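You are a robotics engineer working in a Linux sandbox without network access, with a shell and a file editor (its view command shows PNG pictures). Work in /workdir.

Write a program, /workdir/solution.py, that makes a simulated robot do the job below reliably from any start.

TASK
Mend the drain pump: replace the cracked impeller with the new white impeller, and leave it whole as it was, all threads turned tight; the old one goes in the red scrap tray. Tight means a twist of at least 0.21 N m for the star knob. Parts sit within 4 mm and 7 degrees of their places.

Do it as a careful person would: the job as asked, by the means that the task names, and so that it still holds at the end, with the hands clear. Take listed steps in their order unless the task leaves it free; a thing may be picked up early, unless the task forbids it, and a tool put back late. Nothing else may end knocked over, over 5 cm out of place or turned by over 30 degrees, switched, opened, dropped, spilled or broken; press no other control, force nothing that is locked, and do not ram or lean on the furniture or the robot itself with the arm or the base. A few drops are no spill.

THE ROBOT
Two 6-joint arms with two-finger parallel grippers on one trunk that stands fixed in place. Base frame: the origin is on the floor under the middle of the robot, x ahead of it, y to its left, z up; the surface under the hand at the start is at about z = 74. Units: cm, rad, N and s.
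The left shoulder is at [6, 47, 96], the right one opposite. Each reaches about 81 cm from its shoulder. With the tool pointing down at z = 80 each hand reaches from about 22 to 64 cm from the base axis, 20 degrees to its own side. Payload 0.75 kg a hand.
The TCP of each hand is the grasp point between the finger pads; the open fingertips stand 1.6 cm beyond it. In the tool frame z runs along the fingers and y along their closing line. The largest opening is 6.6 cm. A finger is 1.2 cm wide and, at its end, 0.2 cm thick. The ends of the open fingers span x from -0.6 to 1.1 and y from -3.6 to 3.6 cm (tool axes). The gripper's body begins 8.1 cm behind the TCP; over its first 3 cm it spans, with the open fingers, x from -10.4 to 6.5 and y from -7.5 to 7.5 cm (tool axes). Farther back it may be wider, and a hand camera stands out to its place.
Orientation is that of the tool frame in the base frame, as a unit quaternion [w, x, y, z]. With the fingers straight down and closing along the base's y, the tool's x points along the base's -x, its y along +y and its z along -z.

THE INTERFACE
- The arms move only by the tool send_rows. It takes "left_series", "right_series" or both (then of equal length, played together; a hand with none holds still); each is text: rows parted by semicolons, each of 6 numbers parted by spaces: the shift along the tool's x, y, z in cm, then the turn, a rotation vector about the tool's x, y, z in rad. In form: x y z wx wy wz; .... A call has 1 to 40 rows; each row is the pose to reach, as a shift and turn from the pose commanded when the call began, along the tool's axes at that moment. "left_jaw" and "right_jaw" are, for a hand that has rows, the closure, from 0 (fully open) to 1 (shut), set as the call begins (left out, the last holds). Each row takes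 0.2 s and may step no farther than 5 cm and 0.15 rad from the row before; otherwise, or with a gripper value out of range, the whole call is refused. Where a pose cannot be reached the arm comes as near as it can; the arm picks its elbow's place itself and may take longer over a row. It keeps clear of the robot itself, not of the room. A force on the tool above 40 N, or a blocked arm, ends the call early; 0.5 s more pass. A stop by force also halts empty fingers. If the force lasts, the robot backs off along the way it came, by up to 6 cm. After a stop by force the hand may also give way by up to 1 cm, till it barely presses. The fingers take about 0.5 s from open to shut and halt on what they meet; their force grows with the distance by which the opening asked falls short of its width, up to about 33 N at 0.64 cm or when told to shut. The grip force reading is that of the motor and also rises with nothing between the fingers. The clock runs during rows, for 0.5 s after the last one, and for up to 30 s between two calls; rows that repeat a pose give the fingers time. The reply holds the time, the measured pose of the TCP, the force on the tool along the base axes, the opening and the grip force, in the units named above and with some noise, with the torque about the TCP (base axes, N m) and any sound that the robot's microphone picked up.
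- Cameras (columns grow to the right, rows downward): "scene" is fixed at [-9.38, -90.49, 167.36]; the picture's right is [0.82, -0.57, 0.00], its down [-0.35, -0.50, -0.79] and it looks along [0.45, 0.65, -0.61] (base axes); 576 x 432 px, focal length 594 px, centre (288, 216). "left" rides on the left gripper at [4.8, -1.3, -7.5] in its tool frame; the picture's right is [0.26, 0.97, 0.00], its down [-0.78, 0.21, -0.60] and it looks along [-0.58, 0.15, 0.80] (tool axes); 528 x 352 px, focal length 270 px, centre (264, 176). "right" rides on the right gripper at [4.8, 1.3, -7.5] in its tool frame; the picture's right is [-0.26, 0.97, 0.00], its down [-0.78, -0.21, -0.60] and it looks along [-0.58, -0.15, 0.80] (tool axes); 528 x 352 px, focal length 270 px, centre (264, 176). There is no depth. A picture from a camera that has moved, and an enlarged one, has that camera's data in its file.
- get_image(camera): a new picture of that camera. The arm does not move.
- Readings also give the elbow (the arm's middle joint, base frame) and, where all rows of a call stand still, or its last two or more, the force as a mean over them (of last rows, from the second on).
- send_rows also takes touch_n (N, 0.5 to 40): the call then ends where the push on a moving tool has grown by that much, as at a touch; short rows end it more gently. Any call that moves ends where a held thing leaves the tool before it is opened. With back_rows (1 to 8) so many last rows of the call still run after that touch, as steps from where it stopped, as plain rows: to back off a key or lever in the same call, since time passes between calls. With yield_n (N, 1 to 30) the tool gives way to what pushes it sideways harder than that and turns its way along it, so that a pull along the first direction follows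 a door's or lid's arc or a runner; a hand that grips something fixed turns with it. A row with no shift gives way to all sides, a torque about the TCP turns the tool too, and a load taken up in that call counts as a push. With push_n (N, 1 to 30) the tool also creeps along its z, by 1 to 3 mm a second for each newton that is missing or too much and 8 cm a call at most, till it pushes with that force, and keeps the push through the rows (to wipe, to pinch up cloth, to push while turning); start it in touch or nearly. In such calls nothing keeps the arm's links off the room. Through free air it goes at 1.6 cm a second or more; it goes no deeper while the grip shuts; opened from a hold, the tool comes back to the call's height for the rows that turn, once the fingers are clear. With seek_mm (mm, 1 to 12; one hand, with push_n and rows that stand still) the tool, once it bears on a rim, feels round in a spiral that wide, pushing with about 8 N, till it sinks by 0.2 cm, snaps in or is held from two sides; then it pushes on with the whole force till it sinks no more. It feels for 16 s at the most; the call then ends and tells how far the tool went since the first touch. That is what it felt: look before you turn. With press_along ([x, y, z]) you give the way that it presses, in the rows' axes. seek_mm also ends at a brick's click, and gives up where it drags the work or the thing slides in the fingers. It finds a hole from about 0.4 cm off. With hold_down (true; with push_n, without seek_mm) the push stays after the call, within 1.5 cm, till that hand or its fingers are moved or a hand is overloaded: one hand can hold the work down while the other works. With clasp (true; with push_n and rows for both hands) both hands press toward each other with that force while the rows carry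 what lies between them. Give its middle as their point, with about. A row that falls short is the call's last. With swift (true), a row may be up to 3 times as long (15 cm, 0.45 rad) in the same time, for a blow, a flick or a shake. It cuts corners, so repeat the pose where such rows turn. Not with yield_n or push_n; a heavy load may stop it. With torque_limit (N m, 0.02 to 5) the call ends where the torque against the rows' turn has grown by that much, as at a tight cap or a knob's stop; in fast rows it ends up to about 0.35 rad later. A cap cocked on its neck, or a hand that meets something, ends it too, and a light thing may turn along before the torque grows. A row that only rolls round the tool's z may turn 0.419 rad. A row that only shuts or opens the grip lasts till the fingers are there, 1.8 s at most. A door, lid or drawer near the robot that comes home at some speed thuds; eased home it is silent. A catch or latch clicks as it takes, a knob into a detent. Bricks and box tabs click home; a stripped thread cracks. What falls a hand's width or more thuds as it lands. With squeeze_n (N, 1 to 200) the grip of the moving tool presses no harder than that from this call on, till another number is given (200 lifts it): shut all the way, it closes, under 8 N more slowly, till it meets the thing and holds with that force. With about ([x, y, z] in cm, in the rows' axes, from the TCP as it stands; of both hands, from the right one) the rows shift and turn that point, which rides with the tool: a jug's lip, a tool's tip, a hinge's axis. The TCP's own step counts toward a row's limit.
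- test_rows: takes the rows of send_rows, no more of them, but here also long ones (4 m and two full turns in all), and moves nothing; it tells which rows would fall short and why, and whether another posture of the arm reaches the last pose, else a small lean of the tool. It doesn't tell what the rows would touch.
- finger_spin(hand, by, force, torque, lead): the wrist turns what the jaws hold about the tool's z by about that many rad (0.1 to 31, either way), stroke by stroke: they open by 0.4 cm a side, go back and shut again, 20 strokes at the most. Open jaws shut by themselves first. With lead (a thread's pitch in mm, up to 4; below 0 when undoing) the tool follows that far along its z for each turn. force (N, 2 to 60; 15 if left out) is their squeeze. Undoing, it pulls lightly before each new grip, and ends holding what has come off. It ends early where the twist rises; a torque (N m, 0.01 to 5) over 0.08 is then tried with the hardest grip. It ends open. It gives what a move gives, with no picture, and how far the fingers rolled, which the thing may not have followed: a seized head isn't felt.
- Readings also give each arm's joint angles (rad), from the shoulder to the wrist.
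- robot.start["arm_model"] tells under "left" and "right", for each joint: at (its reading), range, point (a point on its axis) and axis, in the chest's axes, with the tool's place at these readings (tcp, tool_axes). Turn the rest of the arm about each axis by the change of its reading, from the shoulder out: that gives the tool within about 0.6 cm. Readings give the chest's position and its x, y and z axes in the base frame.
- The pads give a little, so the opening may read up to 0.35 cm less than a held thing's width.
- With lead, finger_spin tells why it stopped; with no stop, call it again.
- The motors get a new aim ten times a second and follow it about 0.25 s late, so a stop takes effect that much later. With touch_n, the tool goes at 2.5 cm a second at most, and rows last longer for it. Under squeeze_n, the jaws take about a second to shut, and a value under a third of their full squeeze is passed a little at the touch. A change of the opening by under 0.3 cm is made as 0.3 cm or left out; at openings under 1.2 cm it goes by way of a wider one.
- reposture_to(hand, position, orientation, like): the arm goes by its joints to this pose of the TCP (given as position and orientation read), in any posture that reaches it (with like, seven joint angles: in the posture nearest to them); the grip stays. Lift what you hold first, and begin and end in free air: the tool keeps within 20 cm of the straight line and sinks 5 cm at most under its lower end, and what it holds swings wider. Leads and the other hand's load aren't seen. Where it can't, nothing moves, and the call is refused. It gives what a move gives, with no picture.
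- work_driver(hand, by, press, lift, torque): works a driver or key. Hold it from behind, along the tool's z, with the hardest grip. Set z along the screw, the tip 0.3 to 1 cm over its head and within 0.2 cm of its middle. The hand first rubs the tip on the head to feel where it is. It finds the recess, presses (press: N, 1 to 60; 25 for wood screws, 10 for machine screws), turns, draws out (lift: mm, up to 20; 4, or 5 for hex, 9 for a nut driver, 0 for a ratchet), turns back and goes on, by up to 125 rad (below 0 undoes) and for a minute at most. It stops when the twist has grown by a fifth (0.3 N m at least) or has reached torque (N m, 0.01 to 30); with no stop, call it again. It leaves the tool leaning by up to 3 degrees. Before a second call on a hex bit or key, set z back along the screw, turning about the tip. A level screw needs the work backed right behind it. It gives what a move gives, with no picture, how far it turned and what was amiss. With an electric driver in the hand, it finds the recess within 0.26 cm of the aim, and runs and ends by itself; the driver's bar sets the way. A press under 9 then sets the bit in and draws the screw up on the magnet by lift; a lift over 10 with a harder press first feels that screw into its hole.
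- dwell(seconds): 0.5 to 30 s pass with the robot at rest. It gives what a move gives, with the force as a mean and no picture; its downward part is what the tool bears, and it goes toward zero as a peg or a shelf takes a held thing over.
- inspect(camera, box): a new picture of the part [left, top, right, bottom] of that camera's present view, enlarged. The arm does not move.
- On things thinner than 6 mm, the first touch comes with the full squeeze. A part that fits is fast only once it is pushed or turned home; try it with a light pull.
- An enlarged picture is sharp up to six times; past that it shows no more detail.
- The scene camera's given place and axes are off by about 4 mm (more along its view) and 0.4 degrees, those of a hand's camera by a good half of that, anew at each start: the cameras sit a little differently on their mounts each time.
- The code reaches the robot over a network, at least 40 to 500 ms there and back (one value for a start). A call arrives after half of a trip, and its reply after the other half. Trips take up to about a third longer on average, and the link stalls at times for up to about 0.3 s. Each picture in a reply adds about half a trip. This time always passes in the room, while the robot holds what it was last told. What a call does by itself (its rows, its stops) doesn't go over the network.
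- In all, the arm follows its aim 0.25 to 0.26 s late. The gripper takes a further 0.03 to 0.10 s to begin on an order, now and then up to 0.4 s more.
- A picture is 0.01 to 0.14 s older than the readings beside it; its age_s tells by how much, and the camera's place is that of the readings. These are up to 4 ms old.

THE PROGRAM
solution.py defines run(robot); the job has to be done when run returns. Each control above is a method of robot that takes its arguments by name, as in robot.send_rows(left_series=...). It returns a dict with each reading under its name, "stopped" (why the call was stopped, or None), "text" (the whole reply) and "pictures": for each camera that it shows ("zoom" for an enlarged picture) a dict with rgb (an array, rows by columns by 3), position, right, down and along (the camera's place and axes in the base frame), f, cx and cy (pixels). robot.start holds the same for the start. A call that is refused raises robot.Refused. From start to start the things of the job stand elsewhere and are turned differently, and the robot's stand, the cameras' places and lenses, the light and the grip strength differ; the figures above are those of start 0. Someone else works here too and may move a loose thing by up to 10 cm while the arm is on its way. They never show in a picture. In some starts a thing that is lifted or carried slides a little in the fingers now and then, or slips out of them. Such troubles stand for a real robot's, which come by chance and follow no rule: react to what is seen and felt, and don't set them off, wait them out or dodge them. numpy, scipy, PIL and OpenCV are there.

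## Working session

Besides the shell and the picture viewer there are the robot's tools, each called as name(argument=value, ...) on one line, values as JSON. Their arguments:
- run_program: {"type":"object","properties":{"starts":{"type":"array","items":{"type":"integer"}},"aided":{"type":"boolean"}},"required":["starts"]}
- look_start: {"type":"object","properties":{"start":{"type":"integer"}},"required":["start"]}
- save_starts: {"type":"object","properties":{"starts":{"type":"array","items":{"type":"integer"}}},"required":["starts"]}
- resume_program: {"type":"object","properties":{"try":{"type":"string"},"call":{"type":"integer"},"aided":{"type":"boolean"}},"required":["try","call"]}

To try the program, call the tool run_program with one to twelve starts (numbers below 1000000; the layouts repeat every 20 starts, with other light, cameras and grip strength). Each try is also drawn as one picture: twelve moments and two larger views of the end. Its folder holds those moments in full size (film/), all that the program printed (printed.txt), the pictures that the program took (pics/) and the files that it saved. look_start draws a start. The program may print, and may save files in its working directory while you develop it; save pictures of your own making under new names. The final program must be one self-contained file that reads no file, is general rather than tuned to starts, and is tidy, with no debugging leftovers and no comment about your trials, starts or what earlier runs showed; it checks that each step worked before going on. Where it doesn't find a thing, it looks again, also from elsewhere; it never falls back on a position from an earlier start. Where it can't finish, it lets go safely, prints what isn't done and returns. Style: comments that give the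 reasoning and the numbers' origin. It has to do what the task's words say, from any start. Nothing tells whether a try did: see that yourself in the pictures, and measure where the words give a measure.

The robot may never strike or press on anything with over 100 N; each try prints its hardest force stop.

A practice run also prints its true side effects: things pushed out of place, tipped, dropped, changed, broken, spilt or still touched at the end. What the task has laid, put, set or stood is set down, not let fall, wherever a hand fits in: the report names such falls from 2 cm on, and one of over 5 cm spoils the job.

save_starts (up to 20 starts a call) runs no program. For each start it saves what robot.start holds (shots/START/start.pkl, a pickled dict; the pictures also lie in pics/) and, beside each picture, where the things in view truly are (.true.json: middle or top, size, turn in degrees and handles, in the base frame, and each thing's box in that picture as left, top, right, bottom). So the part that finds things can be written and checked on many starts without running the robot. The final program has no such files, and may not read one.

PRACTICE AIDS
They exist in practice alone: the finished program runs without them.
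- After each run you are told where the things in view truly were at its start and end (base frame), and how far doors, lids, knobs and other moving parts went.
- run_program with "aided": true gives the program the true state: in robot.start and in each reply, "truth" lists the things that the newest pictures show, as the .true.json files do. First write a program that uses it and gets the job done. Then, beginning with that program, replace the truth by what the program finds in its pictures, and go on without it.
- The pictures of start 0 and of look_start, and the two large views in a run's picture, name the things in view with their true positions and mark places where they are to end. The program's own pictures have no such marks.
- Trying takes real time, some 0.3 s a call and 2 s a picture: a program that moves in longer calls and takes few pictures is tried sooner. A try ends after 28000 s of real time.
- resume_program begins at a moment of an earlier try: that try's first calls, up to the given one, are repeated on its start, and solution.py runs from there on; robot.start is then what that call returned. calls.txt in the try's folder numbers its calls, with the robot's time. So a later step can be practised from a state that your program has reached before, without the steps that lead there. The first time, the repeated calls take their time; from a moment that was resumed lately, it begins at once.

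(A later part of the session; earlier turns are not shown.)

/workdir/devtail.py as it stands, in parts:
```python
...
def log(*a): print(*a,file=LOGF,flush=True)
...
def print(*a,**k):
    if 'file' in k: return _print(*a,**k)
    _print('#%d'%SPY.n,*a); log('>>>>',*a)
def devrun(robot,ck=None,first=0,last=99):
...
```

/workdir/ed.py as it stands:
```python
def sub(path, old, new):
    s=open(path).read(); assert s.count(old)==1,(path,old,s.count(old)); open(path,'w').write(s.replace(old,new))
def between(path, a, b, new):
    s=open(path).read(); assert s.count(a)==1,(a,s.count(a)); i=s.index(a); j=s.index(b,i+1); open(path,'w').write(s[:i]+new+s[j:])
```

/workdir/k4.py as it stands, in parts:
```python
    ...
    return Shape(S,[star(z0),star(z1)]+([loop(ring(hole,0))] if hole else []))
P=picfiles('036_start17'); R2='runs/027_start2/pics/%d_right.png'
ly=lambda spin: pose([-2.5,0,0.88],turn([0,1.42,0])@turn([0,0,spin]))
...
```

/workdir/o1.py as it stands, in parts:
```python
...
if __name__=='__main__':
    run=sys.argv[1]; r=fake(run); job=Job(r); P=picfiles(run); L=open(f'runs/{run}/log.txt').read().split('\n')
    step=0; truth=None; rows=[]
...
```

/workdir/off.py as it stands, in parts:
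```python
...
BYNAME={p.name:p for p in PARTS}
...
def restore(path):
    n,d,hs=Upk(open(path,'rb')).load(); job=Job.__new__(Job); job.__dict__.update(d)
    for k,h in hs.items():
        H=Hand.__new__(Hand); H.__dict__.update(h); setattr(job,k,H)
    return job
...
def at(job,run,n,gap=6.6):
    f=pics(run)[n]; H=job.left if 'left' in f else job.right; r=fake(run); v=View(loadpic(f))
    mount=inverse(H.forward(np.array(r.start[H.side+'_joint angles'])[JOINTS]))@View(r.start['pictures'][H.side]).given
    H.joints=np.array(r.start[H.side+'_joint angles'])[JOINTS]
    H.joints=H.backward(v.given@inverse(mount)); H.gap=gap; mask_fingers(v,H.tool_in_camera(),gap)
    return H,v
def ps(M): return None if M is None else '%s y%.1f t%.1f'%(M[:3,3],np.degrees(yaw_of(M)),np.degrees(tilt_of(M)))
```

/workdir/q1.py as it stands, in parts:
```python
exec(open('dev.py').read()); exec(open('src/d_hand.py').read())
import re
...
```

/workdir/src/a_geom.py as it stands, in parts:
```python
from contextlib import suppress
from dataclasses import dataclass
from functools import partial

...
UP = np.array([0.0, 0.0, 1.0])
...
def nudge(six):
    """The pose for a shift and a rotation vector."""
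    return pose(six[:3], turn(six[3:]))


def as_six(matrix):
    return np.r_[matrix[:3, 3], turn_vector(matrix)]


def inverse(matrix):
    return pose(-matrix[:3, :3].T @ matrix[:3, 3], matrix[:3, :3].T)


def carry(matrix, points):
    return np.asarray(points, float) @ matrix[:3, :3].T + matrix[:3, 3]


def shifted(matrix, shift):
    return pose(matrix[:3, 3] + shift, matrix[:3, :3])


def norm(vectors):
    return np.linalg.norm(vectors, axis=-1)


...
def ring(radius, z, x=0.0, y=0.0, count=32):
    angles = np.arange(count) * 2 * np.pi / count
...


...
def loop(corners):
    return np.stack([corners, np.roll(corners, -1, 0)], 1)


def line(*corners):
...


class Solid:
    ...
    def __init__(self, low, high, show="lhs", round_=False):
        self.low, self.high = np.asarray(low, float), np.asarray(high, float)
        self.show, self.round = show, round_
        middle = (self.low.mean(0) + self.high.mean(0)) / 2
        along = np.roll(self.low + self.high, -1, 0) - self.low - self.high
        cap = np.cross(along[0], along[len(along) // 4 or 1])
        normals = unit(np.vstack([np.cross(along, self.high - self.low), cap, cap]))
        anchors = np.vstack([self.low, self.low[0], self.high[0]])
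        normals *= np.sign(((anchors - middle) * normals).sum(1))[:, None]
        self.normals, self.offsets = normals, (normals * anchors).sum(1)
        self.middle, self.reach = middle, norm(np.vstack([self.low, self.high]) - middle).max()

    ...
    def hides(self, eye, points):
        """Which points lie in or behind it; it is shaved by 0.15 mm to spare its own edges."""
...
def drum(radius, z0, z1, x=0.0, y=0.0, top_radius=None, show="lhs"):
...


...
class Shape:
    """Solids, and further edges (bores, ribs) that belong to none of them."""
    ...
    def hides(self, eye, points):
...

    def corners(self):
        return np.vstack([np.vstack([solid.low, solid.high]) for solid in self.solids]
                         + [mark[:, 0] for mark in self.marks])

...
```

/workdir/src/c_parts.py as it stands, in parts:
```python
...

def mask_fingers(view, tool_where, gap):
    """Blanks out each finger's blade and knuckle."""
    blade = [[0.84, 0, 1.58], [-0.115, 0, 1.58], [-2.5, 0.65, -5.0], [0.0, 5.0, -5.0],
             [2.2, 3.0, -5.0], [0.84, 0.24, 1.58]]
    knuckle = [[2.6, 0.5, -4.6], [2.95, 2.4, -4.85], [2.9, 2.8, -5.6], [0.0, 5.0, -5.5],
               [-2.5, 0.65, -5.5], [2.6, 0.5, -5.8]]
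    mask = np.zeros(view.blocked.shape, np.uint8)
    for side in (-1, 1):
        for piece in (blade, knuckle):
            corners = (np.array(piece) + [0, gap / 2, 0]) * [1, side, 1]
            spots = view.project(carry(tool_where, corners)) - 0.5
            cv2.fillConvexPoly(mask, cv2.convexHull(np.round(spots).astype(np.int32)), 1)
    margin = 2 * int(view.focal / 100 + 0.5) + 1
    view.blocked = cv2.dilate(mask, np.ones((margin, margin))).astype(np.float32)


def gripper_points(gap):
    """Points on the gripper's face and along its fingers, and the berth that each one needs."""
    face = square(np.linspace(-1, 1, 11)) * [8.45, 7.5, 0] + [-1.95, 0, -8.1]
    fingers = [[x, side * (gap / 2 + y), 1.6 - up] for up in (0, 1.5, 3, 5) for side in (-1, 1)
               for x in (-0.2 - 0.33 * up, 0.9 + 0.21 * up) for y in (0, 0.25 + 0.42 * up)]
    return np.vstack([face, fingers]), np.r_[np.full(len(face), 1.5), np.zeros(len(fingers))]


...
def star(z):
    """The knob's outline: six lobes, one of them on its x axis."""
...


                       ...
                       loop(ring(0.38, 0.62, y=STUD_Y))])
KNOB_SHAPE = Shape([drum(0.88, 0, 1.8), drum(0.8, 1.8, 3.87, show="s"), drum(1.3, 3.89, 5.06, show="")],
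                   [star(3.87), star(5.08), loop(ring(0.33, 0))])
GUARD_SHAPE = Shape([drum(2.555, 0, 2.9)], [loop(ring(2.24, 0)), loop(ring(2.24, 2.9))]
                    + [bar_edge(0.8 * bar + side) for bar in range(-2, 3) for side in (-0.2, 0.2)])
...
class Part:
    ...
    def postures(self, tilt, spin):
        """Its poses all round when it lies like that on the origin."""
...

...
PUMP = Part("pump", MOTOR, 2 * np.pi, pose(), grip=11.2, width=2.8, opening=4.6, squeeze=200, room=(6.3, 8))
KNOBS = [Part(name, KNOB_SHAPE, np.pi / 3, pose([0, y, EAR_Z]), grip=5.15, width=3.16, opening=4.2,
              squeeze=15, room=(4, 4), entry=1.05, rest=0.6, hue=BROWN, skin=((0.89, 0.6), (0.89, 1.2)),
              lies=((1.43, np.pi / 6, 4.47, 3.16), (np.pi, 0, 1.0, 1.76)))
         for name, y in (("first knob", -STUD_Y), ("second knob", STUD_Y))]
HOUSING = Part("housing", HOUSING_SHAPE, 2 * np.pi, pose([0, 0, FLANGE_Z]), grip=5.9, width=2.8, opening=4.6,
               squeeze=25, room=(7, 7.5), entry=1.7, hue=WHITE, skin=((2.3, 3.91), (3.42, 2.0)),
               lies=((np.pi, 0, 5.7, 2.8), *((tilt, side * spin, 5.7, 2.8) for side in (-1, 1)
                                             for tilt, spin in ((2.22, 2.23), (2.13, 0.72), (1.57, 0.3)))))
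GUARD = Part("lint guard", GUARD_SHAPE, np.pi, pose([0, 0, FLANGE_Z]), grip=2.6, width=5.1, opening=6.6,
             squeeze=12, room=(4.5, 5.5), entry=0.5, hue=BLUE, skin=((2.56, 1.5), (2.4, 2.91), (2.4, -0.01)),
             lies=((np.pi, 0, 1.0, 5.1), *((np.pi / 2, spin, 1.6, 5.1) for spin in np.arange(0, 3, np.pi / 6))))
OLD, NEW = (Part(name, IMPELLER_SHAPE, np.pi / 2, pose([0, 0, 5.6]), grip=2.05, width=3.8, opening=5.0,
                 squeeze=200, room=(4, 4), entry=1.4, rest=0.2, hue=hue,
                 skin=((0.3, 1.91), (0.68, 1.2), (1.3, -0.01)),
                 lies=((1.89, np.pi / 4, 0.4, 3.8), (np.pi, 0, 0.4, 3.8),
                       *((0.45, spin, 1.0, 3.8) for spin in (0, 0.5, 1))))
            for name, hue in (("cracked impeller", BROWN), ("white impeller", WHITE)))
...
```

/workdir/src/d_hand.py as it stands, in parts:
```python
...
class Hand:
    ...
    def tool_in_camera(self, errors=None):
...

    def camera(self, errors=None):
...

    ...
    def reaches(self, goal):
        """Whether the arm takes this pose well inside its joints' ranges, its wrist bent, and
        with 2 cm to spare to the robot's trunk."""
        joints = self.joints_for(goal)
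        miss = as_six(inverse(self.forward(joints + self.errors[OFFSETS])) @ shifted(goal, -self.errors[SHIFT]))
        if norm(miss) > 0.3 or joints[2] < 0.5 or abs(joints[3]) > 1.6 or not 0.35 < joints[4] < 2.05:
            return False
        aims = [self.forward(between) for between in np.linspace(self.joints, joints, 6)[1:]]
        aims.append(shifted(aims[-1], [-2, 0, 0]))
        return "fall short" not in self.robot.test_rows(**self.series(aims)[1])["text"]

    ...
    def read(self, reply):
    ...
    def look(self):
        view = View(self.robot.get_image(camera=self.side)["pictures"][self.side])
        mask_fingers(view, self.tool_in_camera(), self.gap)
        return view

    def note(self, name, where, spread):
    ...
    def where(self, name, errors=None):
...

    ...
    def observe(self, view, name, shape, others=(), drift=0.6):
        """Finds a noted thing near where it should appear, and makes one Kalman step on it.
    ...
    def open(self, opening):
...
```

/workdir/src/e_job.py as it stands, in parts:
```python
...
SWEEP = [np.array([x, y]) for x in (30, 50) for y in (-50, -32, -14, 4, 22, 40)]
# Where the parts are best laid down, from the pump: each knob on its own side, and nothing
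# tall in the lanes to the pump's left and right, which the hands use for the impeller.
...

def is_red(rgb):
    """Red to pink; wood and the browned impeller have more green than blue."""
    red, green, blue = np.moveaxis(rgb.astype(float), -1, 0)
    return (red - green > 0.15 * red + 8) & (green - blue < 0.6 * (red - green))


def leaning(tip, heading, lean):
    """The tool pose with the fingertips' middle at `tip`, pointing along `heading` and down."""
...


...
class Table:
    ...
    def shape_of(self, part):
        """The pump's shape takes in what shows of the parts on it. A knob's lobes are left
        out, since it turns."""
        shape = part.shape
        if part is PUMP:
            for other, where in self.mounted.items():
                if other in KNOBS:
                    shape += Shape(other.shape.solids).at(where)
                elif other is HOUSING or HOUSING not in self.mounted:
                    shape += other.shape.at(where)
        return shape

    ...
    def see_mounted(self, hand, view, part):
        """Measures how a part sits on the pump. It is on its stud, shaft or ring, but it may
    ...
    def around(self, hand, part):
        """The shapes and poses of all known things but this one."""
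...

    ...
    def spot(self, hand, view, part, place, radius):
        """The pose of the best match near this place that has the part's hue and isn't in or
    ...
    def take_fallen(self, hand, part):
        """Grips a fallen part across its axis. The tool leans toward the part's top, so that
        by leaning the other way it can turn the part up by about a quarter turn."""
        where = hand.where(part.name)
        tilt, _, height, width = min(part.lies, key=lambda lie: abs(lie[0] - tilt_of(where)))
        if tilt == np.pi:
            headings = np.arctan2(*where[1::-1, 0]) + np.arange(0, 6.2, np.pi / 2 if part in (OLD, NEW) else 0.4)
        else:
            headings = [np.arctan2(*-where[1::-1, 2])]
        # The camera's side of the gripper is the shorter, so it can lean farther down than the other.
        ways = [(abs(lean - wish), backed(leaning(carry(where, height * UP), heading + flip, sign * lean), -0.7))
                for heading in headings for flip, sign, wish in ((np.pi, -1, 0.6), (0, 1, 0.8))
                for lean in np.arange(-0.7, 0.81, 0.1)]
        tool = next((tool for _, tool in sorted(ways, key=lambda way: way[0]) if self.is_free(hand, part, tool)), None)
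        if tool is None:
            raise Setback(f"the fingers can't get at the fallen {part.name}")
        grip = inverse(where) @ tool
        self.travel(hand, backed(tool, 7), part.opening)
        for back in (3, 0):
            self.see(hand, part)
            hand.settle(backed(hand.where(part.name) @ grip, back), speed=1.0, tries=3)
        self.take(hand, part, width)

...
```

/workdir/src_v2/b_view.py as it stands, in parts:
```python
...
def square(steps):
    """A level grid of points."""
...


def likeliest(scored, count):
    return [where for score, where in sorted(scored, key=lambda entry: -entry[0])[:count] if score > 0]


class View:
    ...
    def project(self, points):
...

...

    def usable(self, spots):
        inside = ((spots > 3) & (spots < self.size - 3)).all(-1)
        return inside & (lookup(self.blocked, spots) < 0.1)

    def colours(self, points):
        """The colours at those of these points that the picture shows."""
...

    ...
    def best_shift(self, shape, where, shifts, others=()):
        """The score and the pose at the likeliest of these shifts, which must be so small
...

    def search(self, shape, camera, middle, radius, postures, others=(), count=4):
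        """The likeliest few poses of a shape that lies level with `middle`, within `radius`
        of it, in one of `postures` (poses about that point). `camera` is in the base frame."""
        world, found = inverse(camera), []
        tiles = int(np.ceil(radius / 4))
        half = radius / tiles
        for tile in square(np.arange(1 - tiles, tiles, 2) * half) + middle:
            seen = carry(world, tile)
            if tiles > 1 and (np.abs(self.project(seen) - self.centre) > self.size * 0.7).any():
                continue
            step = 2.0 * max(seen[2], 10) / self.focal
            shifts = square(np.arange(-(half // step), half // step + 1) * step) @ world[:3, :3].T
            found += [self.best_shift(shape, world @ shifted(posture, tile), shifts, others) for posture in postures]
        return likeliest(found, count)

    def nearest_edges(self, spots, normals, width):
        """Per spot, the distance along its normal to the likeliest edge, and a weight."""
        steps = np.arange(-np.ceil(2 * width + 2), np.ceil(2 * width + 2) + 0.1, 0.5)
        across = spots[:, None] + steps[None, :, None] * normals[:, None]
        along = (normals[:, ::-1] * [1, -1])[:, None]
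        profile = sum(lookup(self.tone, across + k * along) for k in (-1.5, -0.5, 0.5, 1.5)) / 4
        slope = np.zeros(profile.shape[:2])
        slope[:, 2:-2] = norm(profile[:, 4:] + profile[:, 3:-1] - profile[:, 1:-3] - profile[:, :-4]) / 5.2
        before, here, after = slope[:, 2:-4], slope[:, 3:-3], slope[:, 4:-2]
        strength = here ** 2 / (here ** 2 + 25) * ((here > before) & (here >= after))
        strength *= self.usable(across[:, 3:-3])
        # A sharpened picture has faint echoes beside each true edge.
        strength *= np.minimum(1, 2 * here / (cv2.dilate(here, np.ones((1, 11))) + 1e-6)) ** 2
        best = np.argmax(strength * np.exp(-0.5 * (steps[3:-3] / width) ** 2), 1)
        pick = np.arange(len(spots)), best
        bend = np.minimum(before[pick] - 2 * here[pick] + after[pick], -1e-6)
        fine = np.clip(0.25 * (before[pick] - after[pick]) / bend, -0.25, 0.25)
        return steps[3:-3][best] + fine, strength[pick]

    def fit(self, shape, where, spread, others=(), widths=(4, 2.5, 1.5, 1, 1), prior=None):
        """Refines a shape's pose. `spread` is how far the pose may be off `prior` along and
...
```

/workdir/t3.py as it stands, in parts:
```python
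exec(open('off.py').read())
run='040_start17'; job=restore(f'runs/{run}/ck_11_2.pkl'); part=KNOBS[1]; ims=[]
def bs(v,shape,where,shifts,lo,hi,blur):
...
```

```bash
cd /workdir && export OMP_NUM_THREADS=1 OPENBLAS_NUM_THREADS=1 && cat > t4.py <<'EOF'
exec(open('off.py').read())
part=KNOBS[1]
ridges=[line([x,y,3.87],[x,y,5.08]) for x,y,_ in ring(1.58,0,count=6)]
lobes=[drum(0.36,3.89,5.06,x,y,show='s') for x,y,_ in ring(1.22,0,count=6)]
hid=[drum(0.33,3.89,5.06,x,y,show='') for x,y,_ in ring(1.22,0,count=6)]
shapes=[part.shape,part.shape+Shape([],ridges),part.shape+Shape(lobes),part.shape+Shape(hid,ridges)]
for run,ck,knob in (('036_start17',2,0),('036_start17',3,1),('036_start13',2,0),('036_start2',3,1)):
    job=restore(f'runs/{run}/ck_{ck}.pkl'); part=KNOBS[knob]
    L=open(f'runs/{run}/log.txt').read(); L=L[L.index('=== STEP %d '%ck):L.index('=== STEP %d '%(ck+1))]
    for n in [int(x) for x in re.findall(r'#(\d+) r obs pump',L)][:4]:
        H,v=at(job,run,n,4.2); H.observe(v,'pump',job.shape_of(PUMP)); job.see_mounted(H,v,part)
        w=inverse(H.camera())@job.where(H,part); o=[]
        for sh in shapes:
            f=v.fit(sh,w,[0.06,0.06,0.4,0.02,0.02,0.15]); d=as_six(inverse(w)@f.where); o.append('%.2f/%d dz %.3f dyaw %.3f'%(f.share,f.count,d[2],d[5]))
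        print(run,n,' | '.join(o))
run='036_start17'; job=restore(f'runs/{run}/ck_11.pkl'); part=KNOBS[1]
for n in (569,571,574):
    H,v=at(job,run,n,4.2); w=inverse(H.camera())@job.spot(H,v,part,np.r_[24.4,-2.4,74],3)
    print(n,['%.2f/%d'%(f.share,f.count) for f in (v.fit(sh,w,[.3,.3,.3,.1,.1,.2]) for sh in shapes)])
run='040_start17'; job=restore(f'runs/{run}/ck_11_2.pkl')
for n,p in ((585,[32.6,4]),(587,[32.6,4]),(595,[32.6,4]),(678,[26,-4.5]),(682,[26,-4.5]),(707,[26,-4.5])):
    H,v=at(job,run,n,4.2); w=inverse(H.camera())@job.spot(H,v,part,np.r_[p,74],3)
    print(n,['%.2f/%d'%(f.share,f.count) for f in (v.fit(sh,w,[.3,.3,.3,.1,.1,.2]) for sh in shapes)])
EOF
python3 t4.py
```

```text
036_start17 47 0.86/108 dz -0.027 dyaw -0.001 | 0.81/120 dz -0.032 dyaw -0.002 | 0.91/105 dz -0.024 dyaw -0.003 | 0.88/106 dz -0.032 dyaw -0.003
036_start17 51 0.79/142 dz -0.004 dyaw 0.000 | 0.77/163 dz 0.021 dyaw 0.001 | 0.86/148 dz 0.037 dyaw -0.003 | 0.83/145 dz -0.001 dyaw 0.002
036_start17 58 0.87/180 dz -0.014 dyaw 0.000 | 0.79/207 dz -0.022 dyaw 0.000 | 0.82/199 dz -0.024 dyaw 0.000 | 0.85/192 dz -0.024 dyaw 0.000
036_start17 64 0.87/178 dz -0.016 dyaw 0.002 | 0.82/208 dz -0.031 dyaw 0.001 | 0.85/196 dz -0.023 dyaw -0.000 | 0.86/190 dz -0.031 dyaw 0.004
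036_start17 136 0.82/110 dz -0.038 dyaw 0.004 | 0.78/122 dz -0.040 dyaw 0.001 | 0.87/102 dz -0.020 dyaw 0.002 | 0.83/107 dz -0.033 dyaw 0.000
036_start17 140 0.80/144 dz -0.065 dyaw 0.011 | 0.76/165 dz -0.037 dyaw 0.011 | 0.81/149 dz -0.048 dyaw 0.006 | 0.83/149 dz -0.046 dyaw 0.007
036_start17 148 0.82/177 dz -0.005 dyaw -0.001 | 0.76/203 dz 0.001 dyaw -0.000 | 0.78/200 dz 0.006 dyaw -0.002 | 0.79/188 dz 0.001 dyaw 0.000
036_start17 156 0.85/178 dz 0.004 dyaw -0.001 | 0.83/205 dz -0.003 dyaw 0.002 | 0.81/201 dz -0.004 dyaw 0.004 | 0.83/191 dz -0.001 dyaw 0.002
036_start13 46 0.81/111 dz -0.035 dyaw 0.008 | 0.78/124 dz -0.006 dyaw 0.004 | 0.86/106 dz -0.006 dyaw 0.007 | 0.83/107 dz -0.000 dyaw 0.006
036_start13 50 0.82/147 dz -0.009 dyaw 0.000 | 0.78/168 dz -0.004 dyaw -0.000 | 0.88/143 dz -0.004 dyaw 0.000 | 0.86/149 dz -0.004 dyaw -0.000
036_start13 58 0.88/177 dz 0.003 dyaw 0.000 | 0.84/204 dz -0.001 dyaw -0.001 | 0.86/195 dz 0.003 dyaw -0.001 | 0.87/189 dz -0.001 dyaw -0.000
036_start13 64 0.88/177 dz 0.001 dyaw -0.000 | 0.84/204 dz 0.002 dyaw -0.000 | 0.90/195 dz 0.008 dyaw -0.001 | 0.86/190 dz 0.002 dyaw -0.000
036_start2 133 0.79/114 dz -0.022 dyaw -0.004 | 0.76/126 dz -0.025 dyaw -0.006 | 0.80/108 dz -0.016 dyaw -0.006 | 0.81/109 dz -0.027 dyaw -0.004
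036_start2 135 0.74/151 dz -0.042 dyaw -0.006 | 0.69/172 dz 0.014 dyaw 0.004 | 0.76/155 dz 0.009 dyaw 0.003 | 0.79/155 dz 0.000 dyaw 0.001
036_start2 141 0.80/187 dz 0.001 dyaw -0.000 | 0.77/215 dz -0.004 dyaw -0.001 | 0.78/212 dz 0.002 dyaw -0.003 | 0.80/200 dz -0.004 dyaw 0.000
036_start2 149 0.83/189 dz 0.003 dyaw -0.001 | 0.77/216 dz -0.001 dyaw -0.000 | 0.81/216 dz 0.003 dyaw -0.001 | 0.80/199 dz -0.001 dyaw -0.001
569 ['0.89/63', '0.88/71', '0.95/63', '0.91/63']
571 ['0.88/89', '0.84/102', '0.94/89', '0.90/91']
574 ['0.80/112', '0.81/124', '0.83/114', '0.86/109']
585 ['0.91/64', '0.93/71', '0.91/68', '0.95/70']
587 ['0.86/108', '0.85/116', '0.90/107', '0.88/111']
595 ['0.90/127', '0.90/132', '0.91/127', '0.91/129']
678 ['0.85/71', '0.86/85', '0.89/84', '0.88/84']
682 ['0.88/92', '0.85/106', '0.85/110', '0.87/103']Traceback (most recent call last):
  File "/workdir/t4.py", line 22, in <module>
    H,v=at(job,run,n,4.2); w=inverse(H.camera())@job.spot(H,v,part,np.r_[p,74],3)
                             ~~~~~~~~~~~~~~~~~~~^~~~~~~~~~~~~~~~~~~~~~~~~~~~~~~~~
ValueError: matmul: Input operand 1 does not have enough dimensions (has 0, gufunc core with signature (n?,k),(k,m?)->(n?,m?) requires 1)
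```

```bash
cd /workdir && export OMP_NUM_THREADS=1 OPENBLAS_NUM_THREADS=1 && python3 - <<'EOF'
from ed import *
between('src/c_parts.py','KNOB_SHAPE = Shape(','GUARD_SHAPE','''KNOB_STEM = Shape([drum(0.88, 0, 1.8), drum(0.8, 1.8, 3.87, show="s"), drum(1.3, 3.89, 5.06, show="")])
KNOB_SHAPE = KNOB_STEM + Shape([drum(0.36, 3.89, 5.06, x, y, show="s") for x, y, _ in ring(1.22, 0, count=6)],
                               [star(3.87), star(5.08), loop(ring(0.33, 0))])
''')
sub('src/e_job.py','shape += Shape(other.shape.solids).at(where)','shape += KNOB_STEM.at(where)')
sub('src/a_geom.py','from contextlib import suppress\n','from contextlib import suppress\nfrom copy import copy\n')
between('src/c_parts.py','def mask_fingers(','def gripper_points','''def finger_solids(gap):
    """The corners of each finger's blade and knuckle, in the tool frame."""
    blade = [[0.84, 0, 1.58], [-0.115, 0, 1.58], [-2.5, 0.65, -5.0], [0.0, 5.0, -5.0],
             [2.2, 3.0, -5.0], [0.84, 0.24, 1.58]]
    knuckle = [[2.6, 0.5, -4.6], [2.95, 2.4, -4.85], [2.9, 2.8, -5.6], [0.0, 5.0, -5.5],
               [-2.5, 0.65, -5.5], [2.6, 0.5, -5.8]]
    return [(np.array(piece) + [0, gap / 2, 0]) * [1, side, 1] for side in (-1, 1) for piece in (blade, knuckle)]


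''')
sub('src/d_hand.py','''        mask_fingers(view, self.tool_in_camera(), self.gap)
        return view
''','''        return view.without([carry(self.tool_in_camera(), corners) for corners in finger_solids(self.gap)])
''')
sub('src/b_view.py','''    def usable(self, spots):''','''    def without(self, bodies):
        """The same picture with these convex bodies blanked out; each is given by its corners."""
        view, mask = copy(self), np.zeros(self.blocked.shape, np.uint8)
        for corners in bodies:
            spots = np.clip(self.project(corners) - 0.5, -9999, 9999)
            cv2.fillConvexPoly(mask, cv2.convexHull(np.round(spots).astype(np.int32)), 1)
        margin = 2 * int(self.focal / 100 + 0.5) + 1
        view.blocked, view.fields = np.maximum(self.blocked, cv2.dilate(mask, np.ones((margin, margin)))), {}
        return view

    def usable(self, spots):''')
between('src/b_view.py','    def search(self, shape','    def nearest_edges','''    def search(self, shape, camera, middle, radius, postures, others=(), count=4):
        """The likeliest few poses of a shape that lies level with `middle`, within `radius`
        of it, in one of `postures` (poses about that point). `camera` is in the base frame.
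        Each tile of 8 cm has its own say, so that clutter in one can't outvote the rest."""
        world, found = inverse(camera), []
        tiles = int(np.ceil(radius / 4))
        half = radius / tiles
        for tile in square(np.arange(1 - tiles, tiles, 2) * half) + middle:
            seen = carry(world, tile)
            if tiles > 1 and (np.abs(self.project(seen) - self.centre) > self.size * 0.7).any():
                continue
            step = 2.0 * max(seen[2], 10) / self.focal
            shifts = square(np.arange(-(half // step), half // step + 1) * step) @ world[:3, :3].T
            found += likeliest([self.best_shift(shape, world @ shifted(posture, tile), shifts, others)
                                for posture in postures], count)
        return found

''')
sub('src/b_view.py','''[:count] if score > 0]''','''[:count] if score > 0.1]''')
sub('src/b_view.py','''def likeliest(scored, count):
''','''def likeliest(scored, count):
    """The best few of these scored poses; the bare table scores under 0.1."""
''')
EOF
grep -n "mask_fingers" src/*.py *.py | head; sed -n '/def spot/,/def find_tray/p' src/e_job.py
```

```text
g3.py:12:      v=View(l[3]['pictures']['right']); mask_fingers(v,W,l[2]); im=v.rgb.copy(); im[v.blocked>0,2]+=80; ims.append(im)
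g3.py:14:    v=View(l[1]['pictures']['right']); mask_fingers(v,W,6.6)
g6.py:7:        mask_fingers(v,k['tic'],k['gap']); k['v']=v; out[k['file']]=k
g7.py:7:    v=View(S['pictures'][side]); tool=pose(S[side+'_position'],q2R(S[side+'_orientation'])); mask_fingers(v,inverse(v.given)@tool,6.6)
o1.py:30:        cam=tool@inverse(H.seat); mask_fingers(v,H.seat,6.0)
off.py:22:    H.joints=H.backward(v.given@inverse(mount)); H.gap=gap; mask_fingers(v,H.tool_in_camera(),gap)
old_d_hand.py:118:        mask_fingers(view, self.tool_in_camera(), self.gap)
s1.py:15:    v=View(S['pictures'][side]); tool=pose(S[side+'_position'],q2R(S[side+'_orientation'])); mask_fingers(v,inverse(v.given)@tool,6.6); items=[]
solution.py:398:def mask_fingers(view, tool_where, gap):
solution.py:683:        mask_fingers(view, self.tool_in_camera(), self.gap)
    def spot(self, hand, view, part, place, radius):
        """The pose of the best match near this place that has the part's hue and isn't in or
        behind a known thing. Unless it plainly stands upright, all ways to lie are tried."""
        shape, camera = self.shape_of(part), hand.camera()
        others = [(other, inverse(camera) @ where) for other, where in self.around(hand, part)]

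        def is_likely(fit):
            where = camera @ fit.where
            if part is PUMP and HOUSING not in self.mounted and where[:3, 0] @ hand.where(PUMP.name)[:3, 0] < 0:
                return False    # without the outlet, its two ends look much alike
            return (fit.share > SEEN + 0.08 and fit.count > 40 and part.has_its_hue(view, fit.where)
                    and np.mean(self.distance(hand, part, carry(where, part.shape.corners())) < -0.4) < 0.1)

        found = []
        for tilt, spin, *_ in ((0, 0), *part.lies):
            starts = view.search(shape, camera, place + 0.4 * UP, radius, part.postures(tilt, spin), others, 6)
            fits = [view.fit(shape, start, [0.7, 0.7, 0.7, 0.1, 0.1, 0.2], others, (5, 4, 2.5, 1.5, 1, 1))
                    for start in starts]
            found += sorted(filter(is_likely, fits), key=Fit.merit)[-1:]
            if tilt == 0 and found and found[0].share > 0.77:
                break
        return camera @ max(found, key=lambda fit: fit.share).where if found else None

    def find_tray(self):
```

```bash
cd /workdir && export OMP_NUM_THREADS=1 OPENBLAS_NUM_THREADS=1 && python3 - <<'EOF'
from ed import *
sub('src/e_job.py','''        others = [(other, inverse(camera) @ where) for other, where in self.around(hand, part)]

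''','''        others = [(other, inverse(camera) @ where) for other, where in self.around(hand, part)]
        # What is known and stands higher would only distract the search.
        bodies = [carry(where, solid.corners) for other, where in others for solid in other.solids]
        clear = view.without([body for body in bodies if carry(camera, body)[:, 2].max() > place[2] + 1.2])

''')
sub('src/e_job.py','''view.search(shape, camera, place + 0.4 * UP, radius, part.postures(tilt, spin), others, 6)''','''clear.search(shape, camera, place + 0.4 * UP, radius, part.postures(tilt, spin),
                                  count=3 if radius > 5 else 6)''')
sub('src/a_geom.py','''        self.middle, self.reach = middle, norm(np.vstack([self.low, self.high]) - middle).max()''','''        self.corners = np.vstack([self.low, self.high])
        self.middle, self.reach = middle, norm(self.corners - middle).max()''')
sub('src/a_geom.py','''        return np.vstack([np.vstack([solid.low, solid.high]) for solid in self.solids]
                         + [mark[:, 0] for mark in self.marks])''','''        return np.vstack([solid.corners for solid in self.solids] + [mark[:, 0] for mark in self.marks])''')
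sub('off.py','mask_fingers(v,H.tool_in_camera(),gap)','v=v.without([carry(H.tool_in_camera(),c) for c in finger_solids(gap)])')
EOF
cat > t2.py <<'EOF'
exec(open('off.py').read())
run='040_start17'; job=restore(f'runs/{run}/ck_11_2.pkl'); part=KNOBS[1]
L=open(f'runs/{run}/log.txt').read()
for n,place in re.findall(r'#(\d+) spot second knob \[([^\]]*)\]',L):
    n=int(n); place=np.array(place.split(),float)
    if n>760: break
    H,v=at(job,run,n); t=time.time()
    w=job.spot(H,v,part,place,14 if place[2]<76 else 5)
    print(n,place,ps(w),'%.1f s'%(time.time()-t),flush=True)
EOF
python3 t2.py
```

```text
585 [24.39 -2.44 74.01] [32.47  3.84 79.21] y-5.6 t178.8 2.5 s
587 [32.7   3.97 73.75] [32.45  3.92 79.46] y77.9 t178.6 3.1 s
658 [25.64 -4.94 74.01] [27.13 -6.85 75.03] y148.7 t79.4 2.2 s
660 [30.    4.   74.01] [26.93 -6.89 75.08] y155.1 t81.2 2.0 s
662 [ 30.   -14.    74.01] None 2.3 s
662 [ 34.62 -15.42  79.91] None 0.7 s
664 [50.    4.   74.01] None 2.0 s
666 [ 50.   -14.    74.01] None 1.7 s
668 [ 30.   -32.    74.01] None 1.8 s
670 [ 50.   -32.    74.01] None 2.5 s
672 [ 30.   -50.    74.01] None 1.6 s
674 [ 50.   -50.    74.01] [ 39.34 -41.47  75.41] y35.6 t79.5 1.9 s
676 [ 42.39 -42.64  73.96] None 2.3 s
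678 [25.64 -4.94 74.01] [27.18 -7.   74.89] y145.7 t82.5 2.2 s
680 [30.    4.   74.01] [27.12 -6.86 75.02] y143.7 t81.2 1.8 s
682 [26.03 -4.03 73.8 ] [27.12 -6.74 74.72] y146.1 t80.5 3.1 s
707 [27.1  -6.8  74.01] [26.84 -7.   75.02] y140.9 t80.9 2.2 s
707 [ 34.61 -15.42  79.91] None 0.9 s
709 [ 30.   -14.    74.01] None 2.4 s
709 [ 34.61 -15.42  79.91] None 0.8 s
711 [30.    4.   74.01] [26.93 -6.88 75.08] y156.9 t81.4 2.0 s
713 [ 50.   -14.    74.01] None 1.6 s
715 [50.    4.   74.01] None 1.9 s
718 [55.74 14.78 74.06] None 3.4 s
721 [ 30.   -32.    74.01] None 1.8 s
723 [ 50.   -32.    74.01] None 2.7 s
725 [ 30.   -50.    74.01] None 1.7 s
727 [ 50.   -50.    74.01] None 2.0 s
729 [ 42.36 -41.85  74.01] None 2.4 s
731 [27.1  -6.8  74.01] [27.2  -7.04 74.99] y146.9 t83.2 2.3 s
731 [ 34.61 -15.42  79.91] None 0.8 s
733 [ 30.   -14.    74.01] [27.27 -7.21 75.1 ] y146.0 t83.4 2.7 s
733 [ 34.61 -15.42  79.91] None 1.2 s
735 [30.    4.   74.01] [27.33 -6.66 75.04] y143.2 t81.0 1.9 s
737 [ 50.   -14.    74.01] None 1.8 s
739 [50.    4.   74.01] [52.59 14.91 74.48] y24.0 t4.9 2.1 s
741 [ 30.   -32.    74.01] None 2.1 s
743 [ 50.   -32.    74.01] None 2.1 s
745 [ 30.   -50.    74.01] None 1.5 s
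747 [ 50.   -50.    74.01] None 2.0 s
755 [27.1  -6.8  74.01] [26.93 -6.92 74.9 ] y140.1 t81.4 2.4 s
755 [ 34.61 -15.42  79.91] None 1.0 s
757 [ 30.   -14.    74.01] None 2.5 s
757 [ 34.61 -15.42  79.91] None 0.7 s
759 [30.    4.   74.01] [26.92 -6.9  75.09] y155.3 t81.2 2.0 s
```

```bash
cd /workdir && python3 - <<'EOF'
from ed import *
between('src/e_job.py','# Where the parts are best laid down','def is_red','''# Where the parts are best laid down, from the pump: in the middle of the right hand's reach,
# the first to come off the farthest away, so that none is carried over another, and nothing
# tall close to the pump, where the hands lean in for the impeller.
LAYBY = {KNOBS[0]: (4, -36), KNOBS[1]: (-4, -40), HOUSING: (-6, -26), GUARD: (0, -16),
         NEW: (8, -16), OLD: (0, 16)}


''')
sub('src/d_hand.py','np.linspace(self.joints, joints, 6)[1:]]','np.linspace(self.joints, joints, 30)]')
between('src/e_job.py','''        # The camera's side of the gripper is the shorter''','''        tool = next((tool for''','''        # The camera's side of the gripper is the shorter, so it can lean farther down than the other.
        # A tip to one side helps to keep the gripper's body off the pump.
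        ways = [(abs(lean - wish) + 5 * abs(side),
                 leaning(carry(where, height * UP), heading + flip, sign * lean) @ nudge([0, 0, 0.7, side, 0, 0]))
                for heading in headings for flip, sign, wish in ((np.pi, -1, 0.6), (0, 1, 0.8))
                for lean in np.arange(-0.7, 0.81, 0.1) for side in (0, 0.3, -0.3)]
''')
EOF
cat > x1.py <<'EOF'
_restore=restore
def restore(p):
    job=_restore(p); job.laybys.pop(KNOBS[1],None); return job
def run(robot): devrun(robot,'036_start17','11_1',11)
EOF
./mk.sh x x1.py
```

```text
(no output)
```

resume_program(try="036_start17", call=576, aided=true)

```text
start 17: the program ran to its end; ended at 1656 s after 193 calls; force stops 0; side effects: none; picture: runs/041_start17/film.png
truly, at the start (base frame, cm): pump motor middle [49.0, -9.0, 77.5], turned -90.0 degrees; pump housing middle [47.6, -9.0, 82.6], turned -90.0 degrees; white impeller middle [50.7, -41.6, 75.8], turned 116.0 degrees; star knob middle [49.0, -3.3, 82.5], turned -90.0 degrees; star knob middle [49.0, -14.7, 82.5], turned -90.0 degrees; scrap top [53.0, 16.0, 74.4], turned -90.0 degrees; red scrap tray middle [53.0, 16.0, 75.2], turned -90.0 degrees
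truly, at the end (base frame, cm): pump motor middle [34.5, -15.5, 77.5], turned -92.0 degrees; lint guard middle [34.5, -15.6, 80.7], turned -92.0 degrees; pump housing middle [33.1, -15.5, 82.6], turned -92.0 degrees; star knob middle [34.7, -9.8, 82.5], turned -25.0 degrees; star knob middle [34.4, -21.2, 82.5], turned 39.0 degrees; cracked impeller middle [53.6, 15.9, 75.4], turned -33.0 degrees; scrap top [53.0, 16.0, 74.4], turned -90.0 degrees; red scrap tray middle [53.0, 16.0, 75.2], turned -90.0 degrees; spares board middle [51.0, -39.1, 75.1], turned -85.0 degrees; drain pump leaflet middle [78.2, -11.0, 87.3], turned -99.0 degrees
#765 The second knob is tight at 0.43 N m.
#769 done up to 12 cpu 14
```

```bash
cd /workdir && cut -c1-220 runs/041_start17/log.txt | head -70; export OMP_NUM_THREADS=1; ls runs/041_start17/*.jpg | head -30
```

```text
=== STEP 11 screwing on the second knob attempt 1 cpu 0
   #583 r obs pump True 0.87/716 [ 34.63 -15.42  74.01] y-2.0 t0.1
--- recovered ['white impeller', 'lint guard', 'housing', 'first knob']
   #585 spot second knob [24.39 -2.44 74.01] [(0.92, 69), (0.9, 68), (0.86, 68), (0.74, 59), (0.56, 66), (0.55, 69)] [32.75  4.1  79.31] y76.0 t178.2
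   #587 spot second knob [32.84  4.18 73.79] [(0.88, 109), (0.85, 109), (0.85, 108), (0.74, 108), (0.55, 92), (0.41, 77)] [32.55  4.1  79.54] y90.2 t178.6
   #587 r obs second knob True 0.86/110 [32.52  4.06 79.64] y94.6 t178.5
   #589 bare second knob [ 30.64 -55.42  74.01]
   !!#590 test_rows {} right hand would fall short: row 30, 31 (row 30: joint 2 at its end (1 is at the shoulder); short by 3.0 cm and 5.288 rad; no clear posture reaches the last pose from here; it does with the tool tu
   !!#591 test_rows {} right hand would fall short: row 27, 28, 29, 30, 31 (row 27: joint 6 at its end (1 is at the shoulder); short by 0.9 cm and 1.414 rad; no clear posture reaches the last pose from here; it does with
   !!#592 test_rows {} right hand would fall short: row 25, 26, 27, 28, 29, 30, 31 (row 25: joint 6 at its end (1 is at the shoulder); short by 0.7 cm and 1.134 rad; no clear posture reaches the last pose from here; it d
   !!#593 test_rows {} every row is in reach
   !!#594 test_rows {} every row is in reach
   #597 r obs second knob True 0.93/128 [32.62  4.17 79.39] y114.2 t179.5
   #600 settled [-0.86 -0.44  0.24] mm
   #601 r obs second knob True 0.88/159 [32.65  4.22 79.33] y-166.7 t179.9
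   #604 settled [0.08 0.63 2.83] mm
   #605 r shut t 1307.0 [33.32  3.84 79.13] gap 1.63 F [-1.2 -1.4  0.2] M [-0.01, -0.01, -0.01] q6 1.382
   #606 hold second knob 0.68/84 [-0.77  0.04 -0.28] y-36.5 t145.2
   !!#607 test_rows {} right hand would fall short: row 30, 31 (row 30: the arm would meet the robot's body; short by 1.4 cm and 0.087 rad; no clear posture reaches the last pose from here; it does with the tool turned b
   !!#608 test_rows {} right hand would fall short: row 21, 22, 23, 24, 25, 26, 27, 28, 29, 30, 31 (row 21: joint 6 at its end (1 is at the shoulder); short by 0.5 cm and 1.571 rad; no clear posture reaches the last pose
   !!#609 test_rows {} right hand would fall short: row 31 (row 31: the arm would meet the robot's body; short by 0.6 cm and 0.0 rad; no clear posture reaches the last pose from here; it does with the tool turned by [-0.
   !!#610 test_rows {} every row is in reach
   !!#611 test_rows {} every row is in reach
   #615 hold second knob 0.67/83 [-0.72  0.02 -0.36] y-34.7 t144.5
   #616 r push [-0. -0. -2.] goal [ 31.14 -51.8   76.29] t 1325.7 [ 31.19 -51.6   76.32] gap 1.63 F [-2.1  0.4  3.6] M [-0.1, 0.08, 0.01] q6 2.943
   #622 spot second knob [ 31.23 -51.47  74.01] [(0.79, 73), (0.48, 80), (0.45, 77), (0.52, 54), (0.41, 82), (0.5, 54)] [ 31.08 -51.45  75.06] y-69.6 t81.3
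   #624 spot second knob [ 30.19 -55.09  73.78] [(0.87, 106), (0.75, 104), (0.49, 110), (0.36, 116), (0.36, 108), (0.32, 107)] None
   #626 spot second knob [ 30.   -50.    74.01] [(0.88, 71), (0.66, 80), (0.6, 80), (0.54, 75), (0.49, 80), (0.43, 65)] [ 31.19 -51.45  74.92] y-72.9 t80.5
   #628 spot second knob [ 30.32 -55.09  73.66] [(0.86, 102), (0.67, 99), (0.45, 114), (0.38, 114), (0.37, 101), (0.34, 90)] [ 31.19 -51.42  74.68] y-67.3 t82.7
   #628 r obs second knob True 0.94/102 [ 31.18 -51.41  74.75] y-75.6 t82.6
   !!#629 test_rows {} every row is in reach
   !!#630 test_rows {} every row is in reach
   #633 r obs second knob True 0.89/146 [ 31.19 -51.35  74.89] y-73.9 t82.1
   #636 settled [-0.55  1.64 -1.96] mm
   #637 r obs second knob True 0.87/198 [ 31.15 -51.39  74.95] y-73.3 t81.9
   #640 settled [ 0.53 -0.16 -0.09] mm
   #641 r shut t 1377.6 [ 30.05 -56.49  76.1 ] gap 3.1 F [ 0.8 -0.2  0.4] M [-0.03, 0.01, -0.02] q6 0.412
   #642 hold second knob 0.91/209 [-3.69 -0.01 -3.77] y26.7 t47.7
   !!#643 test_rows {} every row is in reach
   !!#644 test_rows {} every row is in reach
   #646 hold second knob 0.87/204 [-3.69 -0.01 -3.76] y27.7 t47.5
   #647 r push [-0. -0. -2.] goal [ 30.4  -55.56  79.17] t 1388.7 [ 30.49 -55.45  79.34] gap 3.1 F [-3.6  1.8 11.4] M [0.12, 0.0, 0.1] q6 -2.902
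   #653 spot second knob [ 30.78 -55.3   74.01] [(0.97, 58), (0.97, 58), (0.96, 59), (0.95, 60), (0.96, 59), (0.96, 58)] [ 30.95 -55.33  74.07] y0.1 t0.3
   #655 spot second knob [ 30.92 -55.33  73.67] [(0.9, 89), (0.9, 87), (0.89, 86), (0.35, 94)] [ 30.97 -55.35  73.9 ] y0.0 t0.4
   #655 r obs second knob True 0.89/87 [ 30.99 -55.36  73.85] y0.0 t0.4
   #658 r obs second knob True 0.86/107 [ 30.93 -55.29  74.17] y0.2 t0.4
   #660 settled [-0.55 -0.33 -0.4 ] mm
   #661 r obs second knob True 0.83/149 [ 30.89 -55.31  74.15] y0.3 t0.3
   #662 settled [ 0.6  -0.44 -0.07] mm
   #663 r shut t 1425.5 [ 30.94 -55.31  79.29] gap 3.1 F [-1.2  1.  -0.2] M [-0.03, -0.05, -0.01] q6 -1.854
   #664 hold second knob 0.81/155 [ 0.1   0.   -5.19] y-90.3 t0.4
   #668 hold second knob 0.86/158 [ 0.11  0.01 -5.22] y-90.1 t0.5
   #668 r obs pump True 0.80/520 [ 34.64 -15.41  74.01] y-1.9 t0.1
      over seat [ 0.09 -0.19  4.68] y60.0 t0.2
   #670 settled [-2.28  0.01  1.39] mm
   #671 hold second knob 0.86/157 [ 0.11  0.01 -5.22] y-90.1 t0.5
   #671 r obs pump True 0.79/551 [ 34.64 -15.41  74.01] y-1.9 t0.1
      over seat [-0.22 -0.01  3.2 ] y60.4 t0.1
   #675 settled [-0.22  0.32  0.71] mm
   #676 hold second knob 0.88/155 [ 0.11  0.   -5.21] y-90.5 t0.3
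   #676 r obs pump True 0.77/571 [ 34.64 -15.41  74.01] y-1.9 t0.1
      over seat [-0.02 -0.    1.54] y59.7 t0.1
   #677 r push [-0. -0. -3.] goal [34.93 -9.77 85.76] t 1452.9 [34.85 -9.8  85.82] gap 3.1 F [-1.  -1.3 -0.7] M [-0.06, -0.07, 0.04] q6 -1.637
   #678 hold second knob 0.89/158 [ 0.11 -0.   -5.21] y-90.9 t0.3
   #678 r obs pump True 0.77/574 [ 34.64 -15.41  74.01] y-1.9 t0.1
      over seat [-0.07 -0.02  0.66] y59.6 t0.2
   #679 r roll 2.09 False t 1455.3 [34.67 -9.84 85.77] gap 3.1 F [-0.7 -1.5  3. ] M [0.07, 0.19, 0.05] q6 0.450
   #682 r obs pump True 0.79/563 [ 34.65 -15.42  74.01] y-1.8 t0.1
      mounted second knob True 0.84/179 [-0.04 -0.01  0.63] y60.2 t0.3
   #683 settled [ 0.98 -0.39 -0.02] mm
runs/041_start17/d0583_pump.jpg
runs/041_start17/d0585_spotsecondknob.jpg
runs/041_start17/d0587_spotsecondknob.jpg
runs/041_start17/d0597_secondknob.jpg
runs/041_start17/d0601_secondknob.jpg
runs/041_start17/d0622_spotsecondknob.jpg
runs/041_start17/d0624_spotsecondknob.jpg
runs/041_start17/d0626_spotsecondknob.jpg
runs/041_start17/d0628_spotsecondknob.jpg
runs/041_start17/d0633_secondknob.jpg
runs/041_start17/d0637_secondknob.jpg
runs/041_start17/d0653_spotsecondknob.jpg
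runs/041_start17/d0655_spotsecondknob.jpg
runs/041_start17/d0658_secondknob.jpg
runs/041_start17/d0661_secondknob.jpg
runs/041_start17/d0668_pump.jpg
runs/041_start17/d0671_pump.jpg
runs/041_start17/d0676_pump.jpg
runs/041_start17/d0678_pump.jpg
runs/041_start17/d0682_secondknob.jpg
runs/041_start17/d0689_secondknob.jpg
runs/041_start17/d0696_secondknob.jpg
runs/041_start17/d0705_secondknob.jpg
runs/041_start17/d0713_secondknob.jpg
runs/041_start17/d0721_secondknob.jpg
runs/041_start17/d0729_secondknob.jpg
runs/041_start17/d0736_secondknob.jpg
runs/041_start17/d0745_secondknob.jpg
runs/041_start17/d0754_secondknob.jpg
runs/041_start17/d0768_secondknob.jpg
```

```bash
cd /workdir && export OMP_NUM_THREADS=1 OPENBLAS_NUM_THREADS=1 && cat > t5.py <<'EOF'
exec(open('off.py').read())
def hue(part,view,where):
    points=np.vstack([ring(*c,count=16) for c in part.skin])
    c=view.colours(carry(where,points[~part.shape.hides(inverse(where)[:3,3],points)]))
    r=c[:,2]/(c[:,0]+1); return '%.2f(%.2f-%.2f n%d)'%(np.median(r),*np.percentile(r,[25,75]),len(r)) if len(r) else '-'
import collections
for run in ['041_start17','040_start17']+['036_start%d'%s for s in (0,1,2,6,13,14,15,16,17,18,19)]:
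    L=open(f'runs/{run}/log.txt').read().split('\n'); out=collections.defaultdict(list); step=None
    for l in L:
        m=re.match(r'=== STEP (\d+)',l)
        if m: step=int(m[1])
        m=re.search(r'#(\d+) spot ([a-z ]+) \[([^\]]*)\] \[\((0.[7-9])',l)
        if not m or m[2]=='pump': continue
        ck=f'runs/{run}/ck_{step}.pkl' if run.startswith('036') else 'runs/040_start17/ck_11_2.pkl'
        if m[2]=='cracked impeller': ck=f'runs/{run}/ck_{step+1}.pkl'
        try: job=restore(ck)
        except Exception: continue
        part=BYNAME[m[2]]; H,v=at(job,run,int(m[1])); h=part.hue; part.hue=(0,99)
        p=re.search(r'\] \[ *([-\d.]+) +([-\d.]+) +[\d. ]+\] y',l)
        place=np.array(m[3].split(),float)
        if p and run.startswith('036'): place[:2]=float(p[1]),float(p[2])
        w=job.spot(H,v,part,place,4); part.hue=h
        if w is not None: out[m[2].split()[-1] if 'knob' in m[2] else m[2]].append(hue(part,v,inverse(H.camera())@w)[:15 if run.startswith('04') else 4])
    print(run,dict((k,' '.join(x)) for k,x in out.items()),flush=True)
EOF
python3 t5.py
```

```text
041_start17 {'knob': '0.46(0.24-0.66  0.75(0.34-0.85  0.73(0.29-0.78  0.72(0.31-0.82  0.66(0.31-0.77  0.44(0.34-0.69  0.40(0.28-0.61 '}
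040_start17 {'knob': '0.44(0.25-0.64  0.40(0.20-0.51  0.43(0.27-0.66  0.40(0.20-0.58  0.90(0.89-1.00 '}
036_start0 {'cracked impeller': '0.65 0.64', 'white impeller': '0.99', 'lint guard': '1.29 1.37', 'housing': '0.99 0.97', 'knob': '0.59 0.57 0.59 0.42'}
036_start1 {'cracked impeller': '0.59 0.57', 'white impeller': '0.98 0.97', 'lint guard': '1.27 1.39', 'housing': '0.89 0.89', 'knob': '0.49 0.38 0.49 0.41'}
036_start2 {'cracked impeller': '0.71 0.74 0.69', 'white impeller': '1.00 1.00', 'lint guard': '1.20 1.37', 'housing': '0.99 0.99', 'knob': '0.77 0.70 0.63 0.55'}
036_start6 {'cracked impeller': '0.66 0.66', 'white impeller': '0.97 0.99', 'lint guard': '1.35 1.39', 'housing': '0.99 0.98', 'knob': '0.57 0.54 0.54 0.37'}
036_start13 {'cracked impeller': '0.69 0.70 0.71 0.70 0.67 0.70', 'white impeller': '0.99 0.98', 'lint guard': '1.23 1.37', 'housing': '0.95', 'knob': '0.54 0.44 0.44 0.56'}
036_start14 {'cracked impeller': '0.63 0.46 0.64 0.47 0.63 0.62', 'white impeller': '0.99 1.00', 'lint guard': '1.41 1.54', 'housing': '1.01 1.01', 'knob': '0.60 0.57 0.41 0.47'}
036_start15 {'cracked impeller': '0.61 0.57', 'white impeller': '0.99 1.00 1.00 1.00', 'lint guard': '1.28 1.37', 'housing': '0.94 0.94', 'knob': '0.51 0.43 0.39 0.37'}
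036_start16 {'cracked impeller': '0.68 0.64', 'white impeller': '0.98 0.98', 'lint guard': '1.53 1.59', 'housing': '0.98 0.98', 'knob': '0.60 0.51 0.52 0.38'}
036_start17 {'cracked impeller': '0.59 0.57', 'white impeller': '0.90 1.00', 'lint guard': '1.38 1.42', 'housing': '0.95 0.94', 'knob': '0.51 0.52 0.44 0.37 0.91 0.92'}
036_start18 {'cracked impeller': '0.56 0.55', 'white impeller': '1.01 1.01', 'lint guard': '1.39 1.60', 'housing': '1.01 1.00', 'knob': '0.61 0.53 0.52 0.40'}
036_start19 {'cracked impeller': '0.57 0.53', 'white impeller': '1.01 1.00', 'lint guard': '1.36 1.48', 'housing': '0.98 0.97', 'knob': '0.51 0.44 0.41 0.43'}
```

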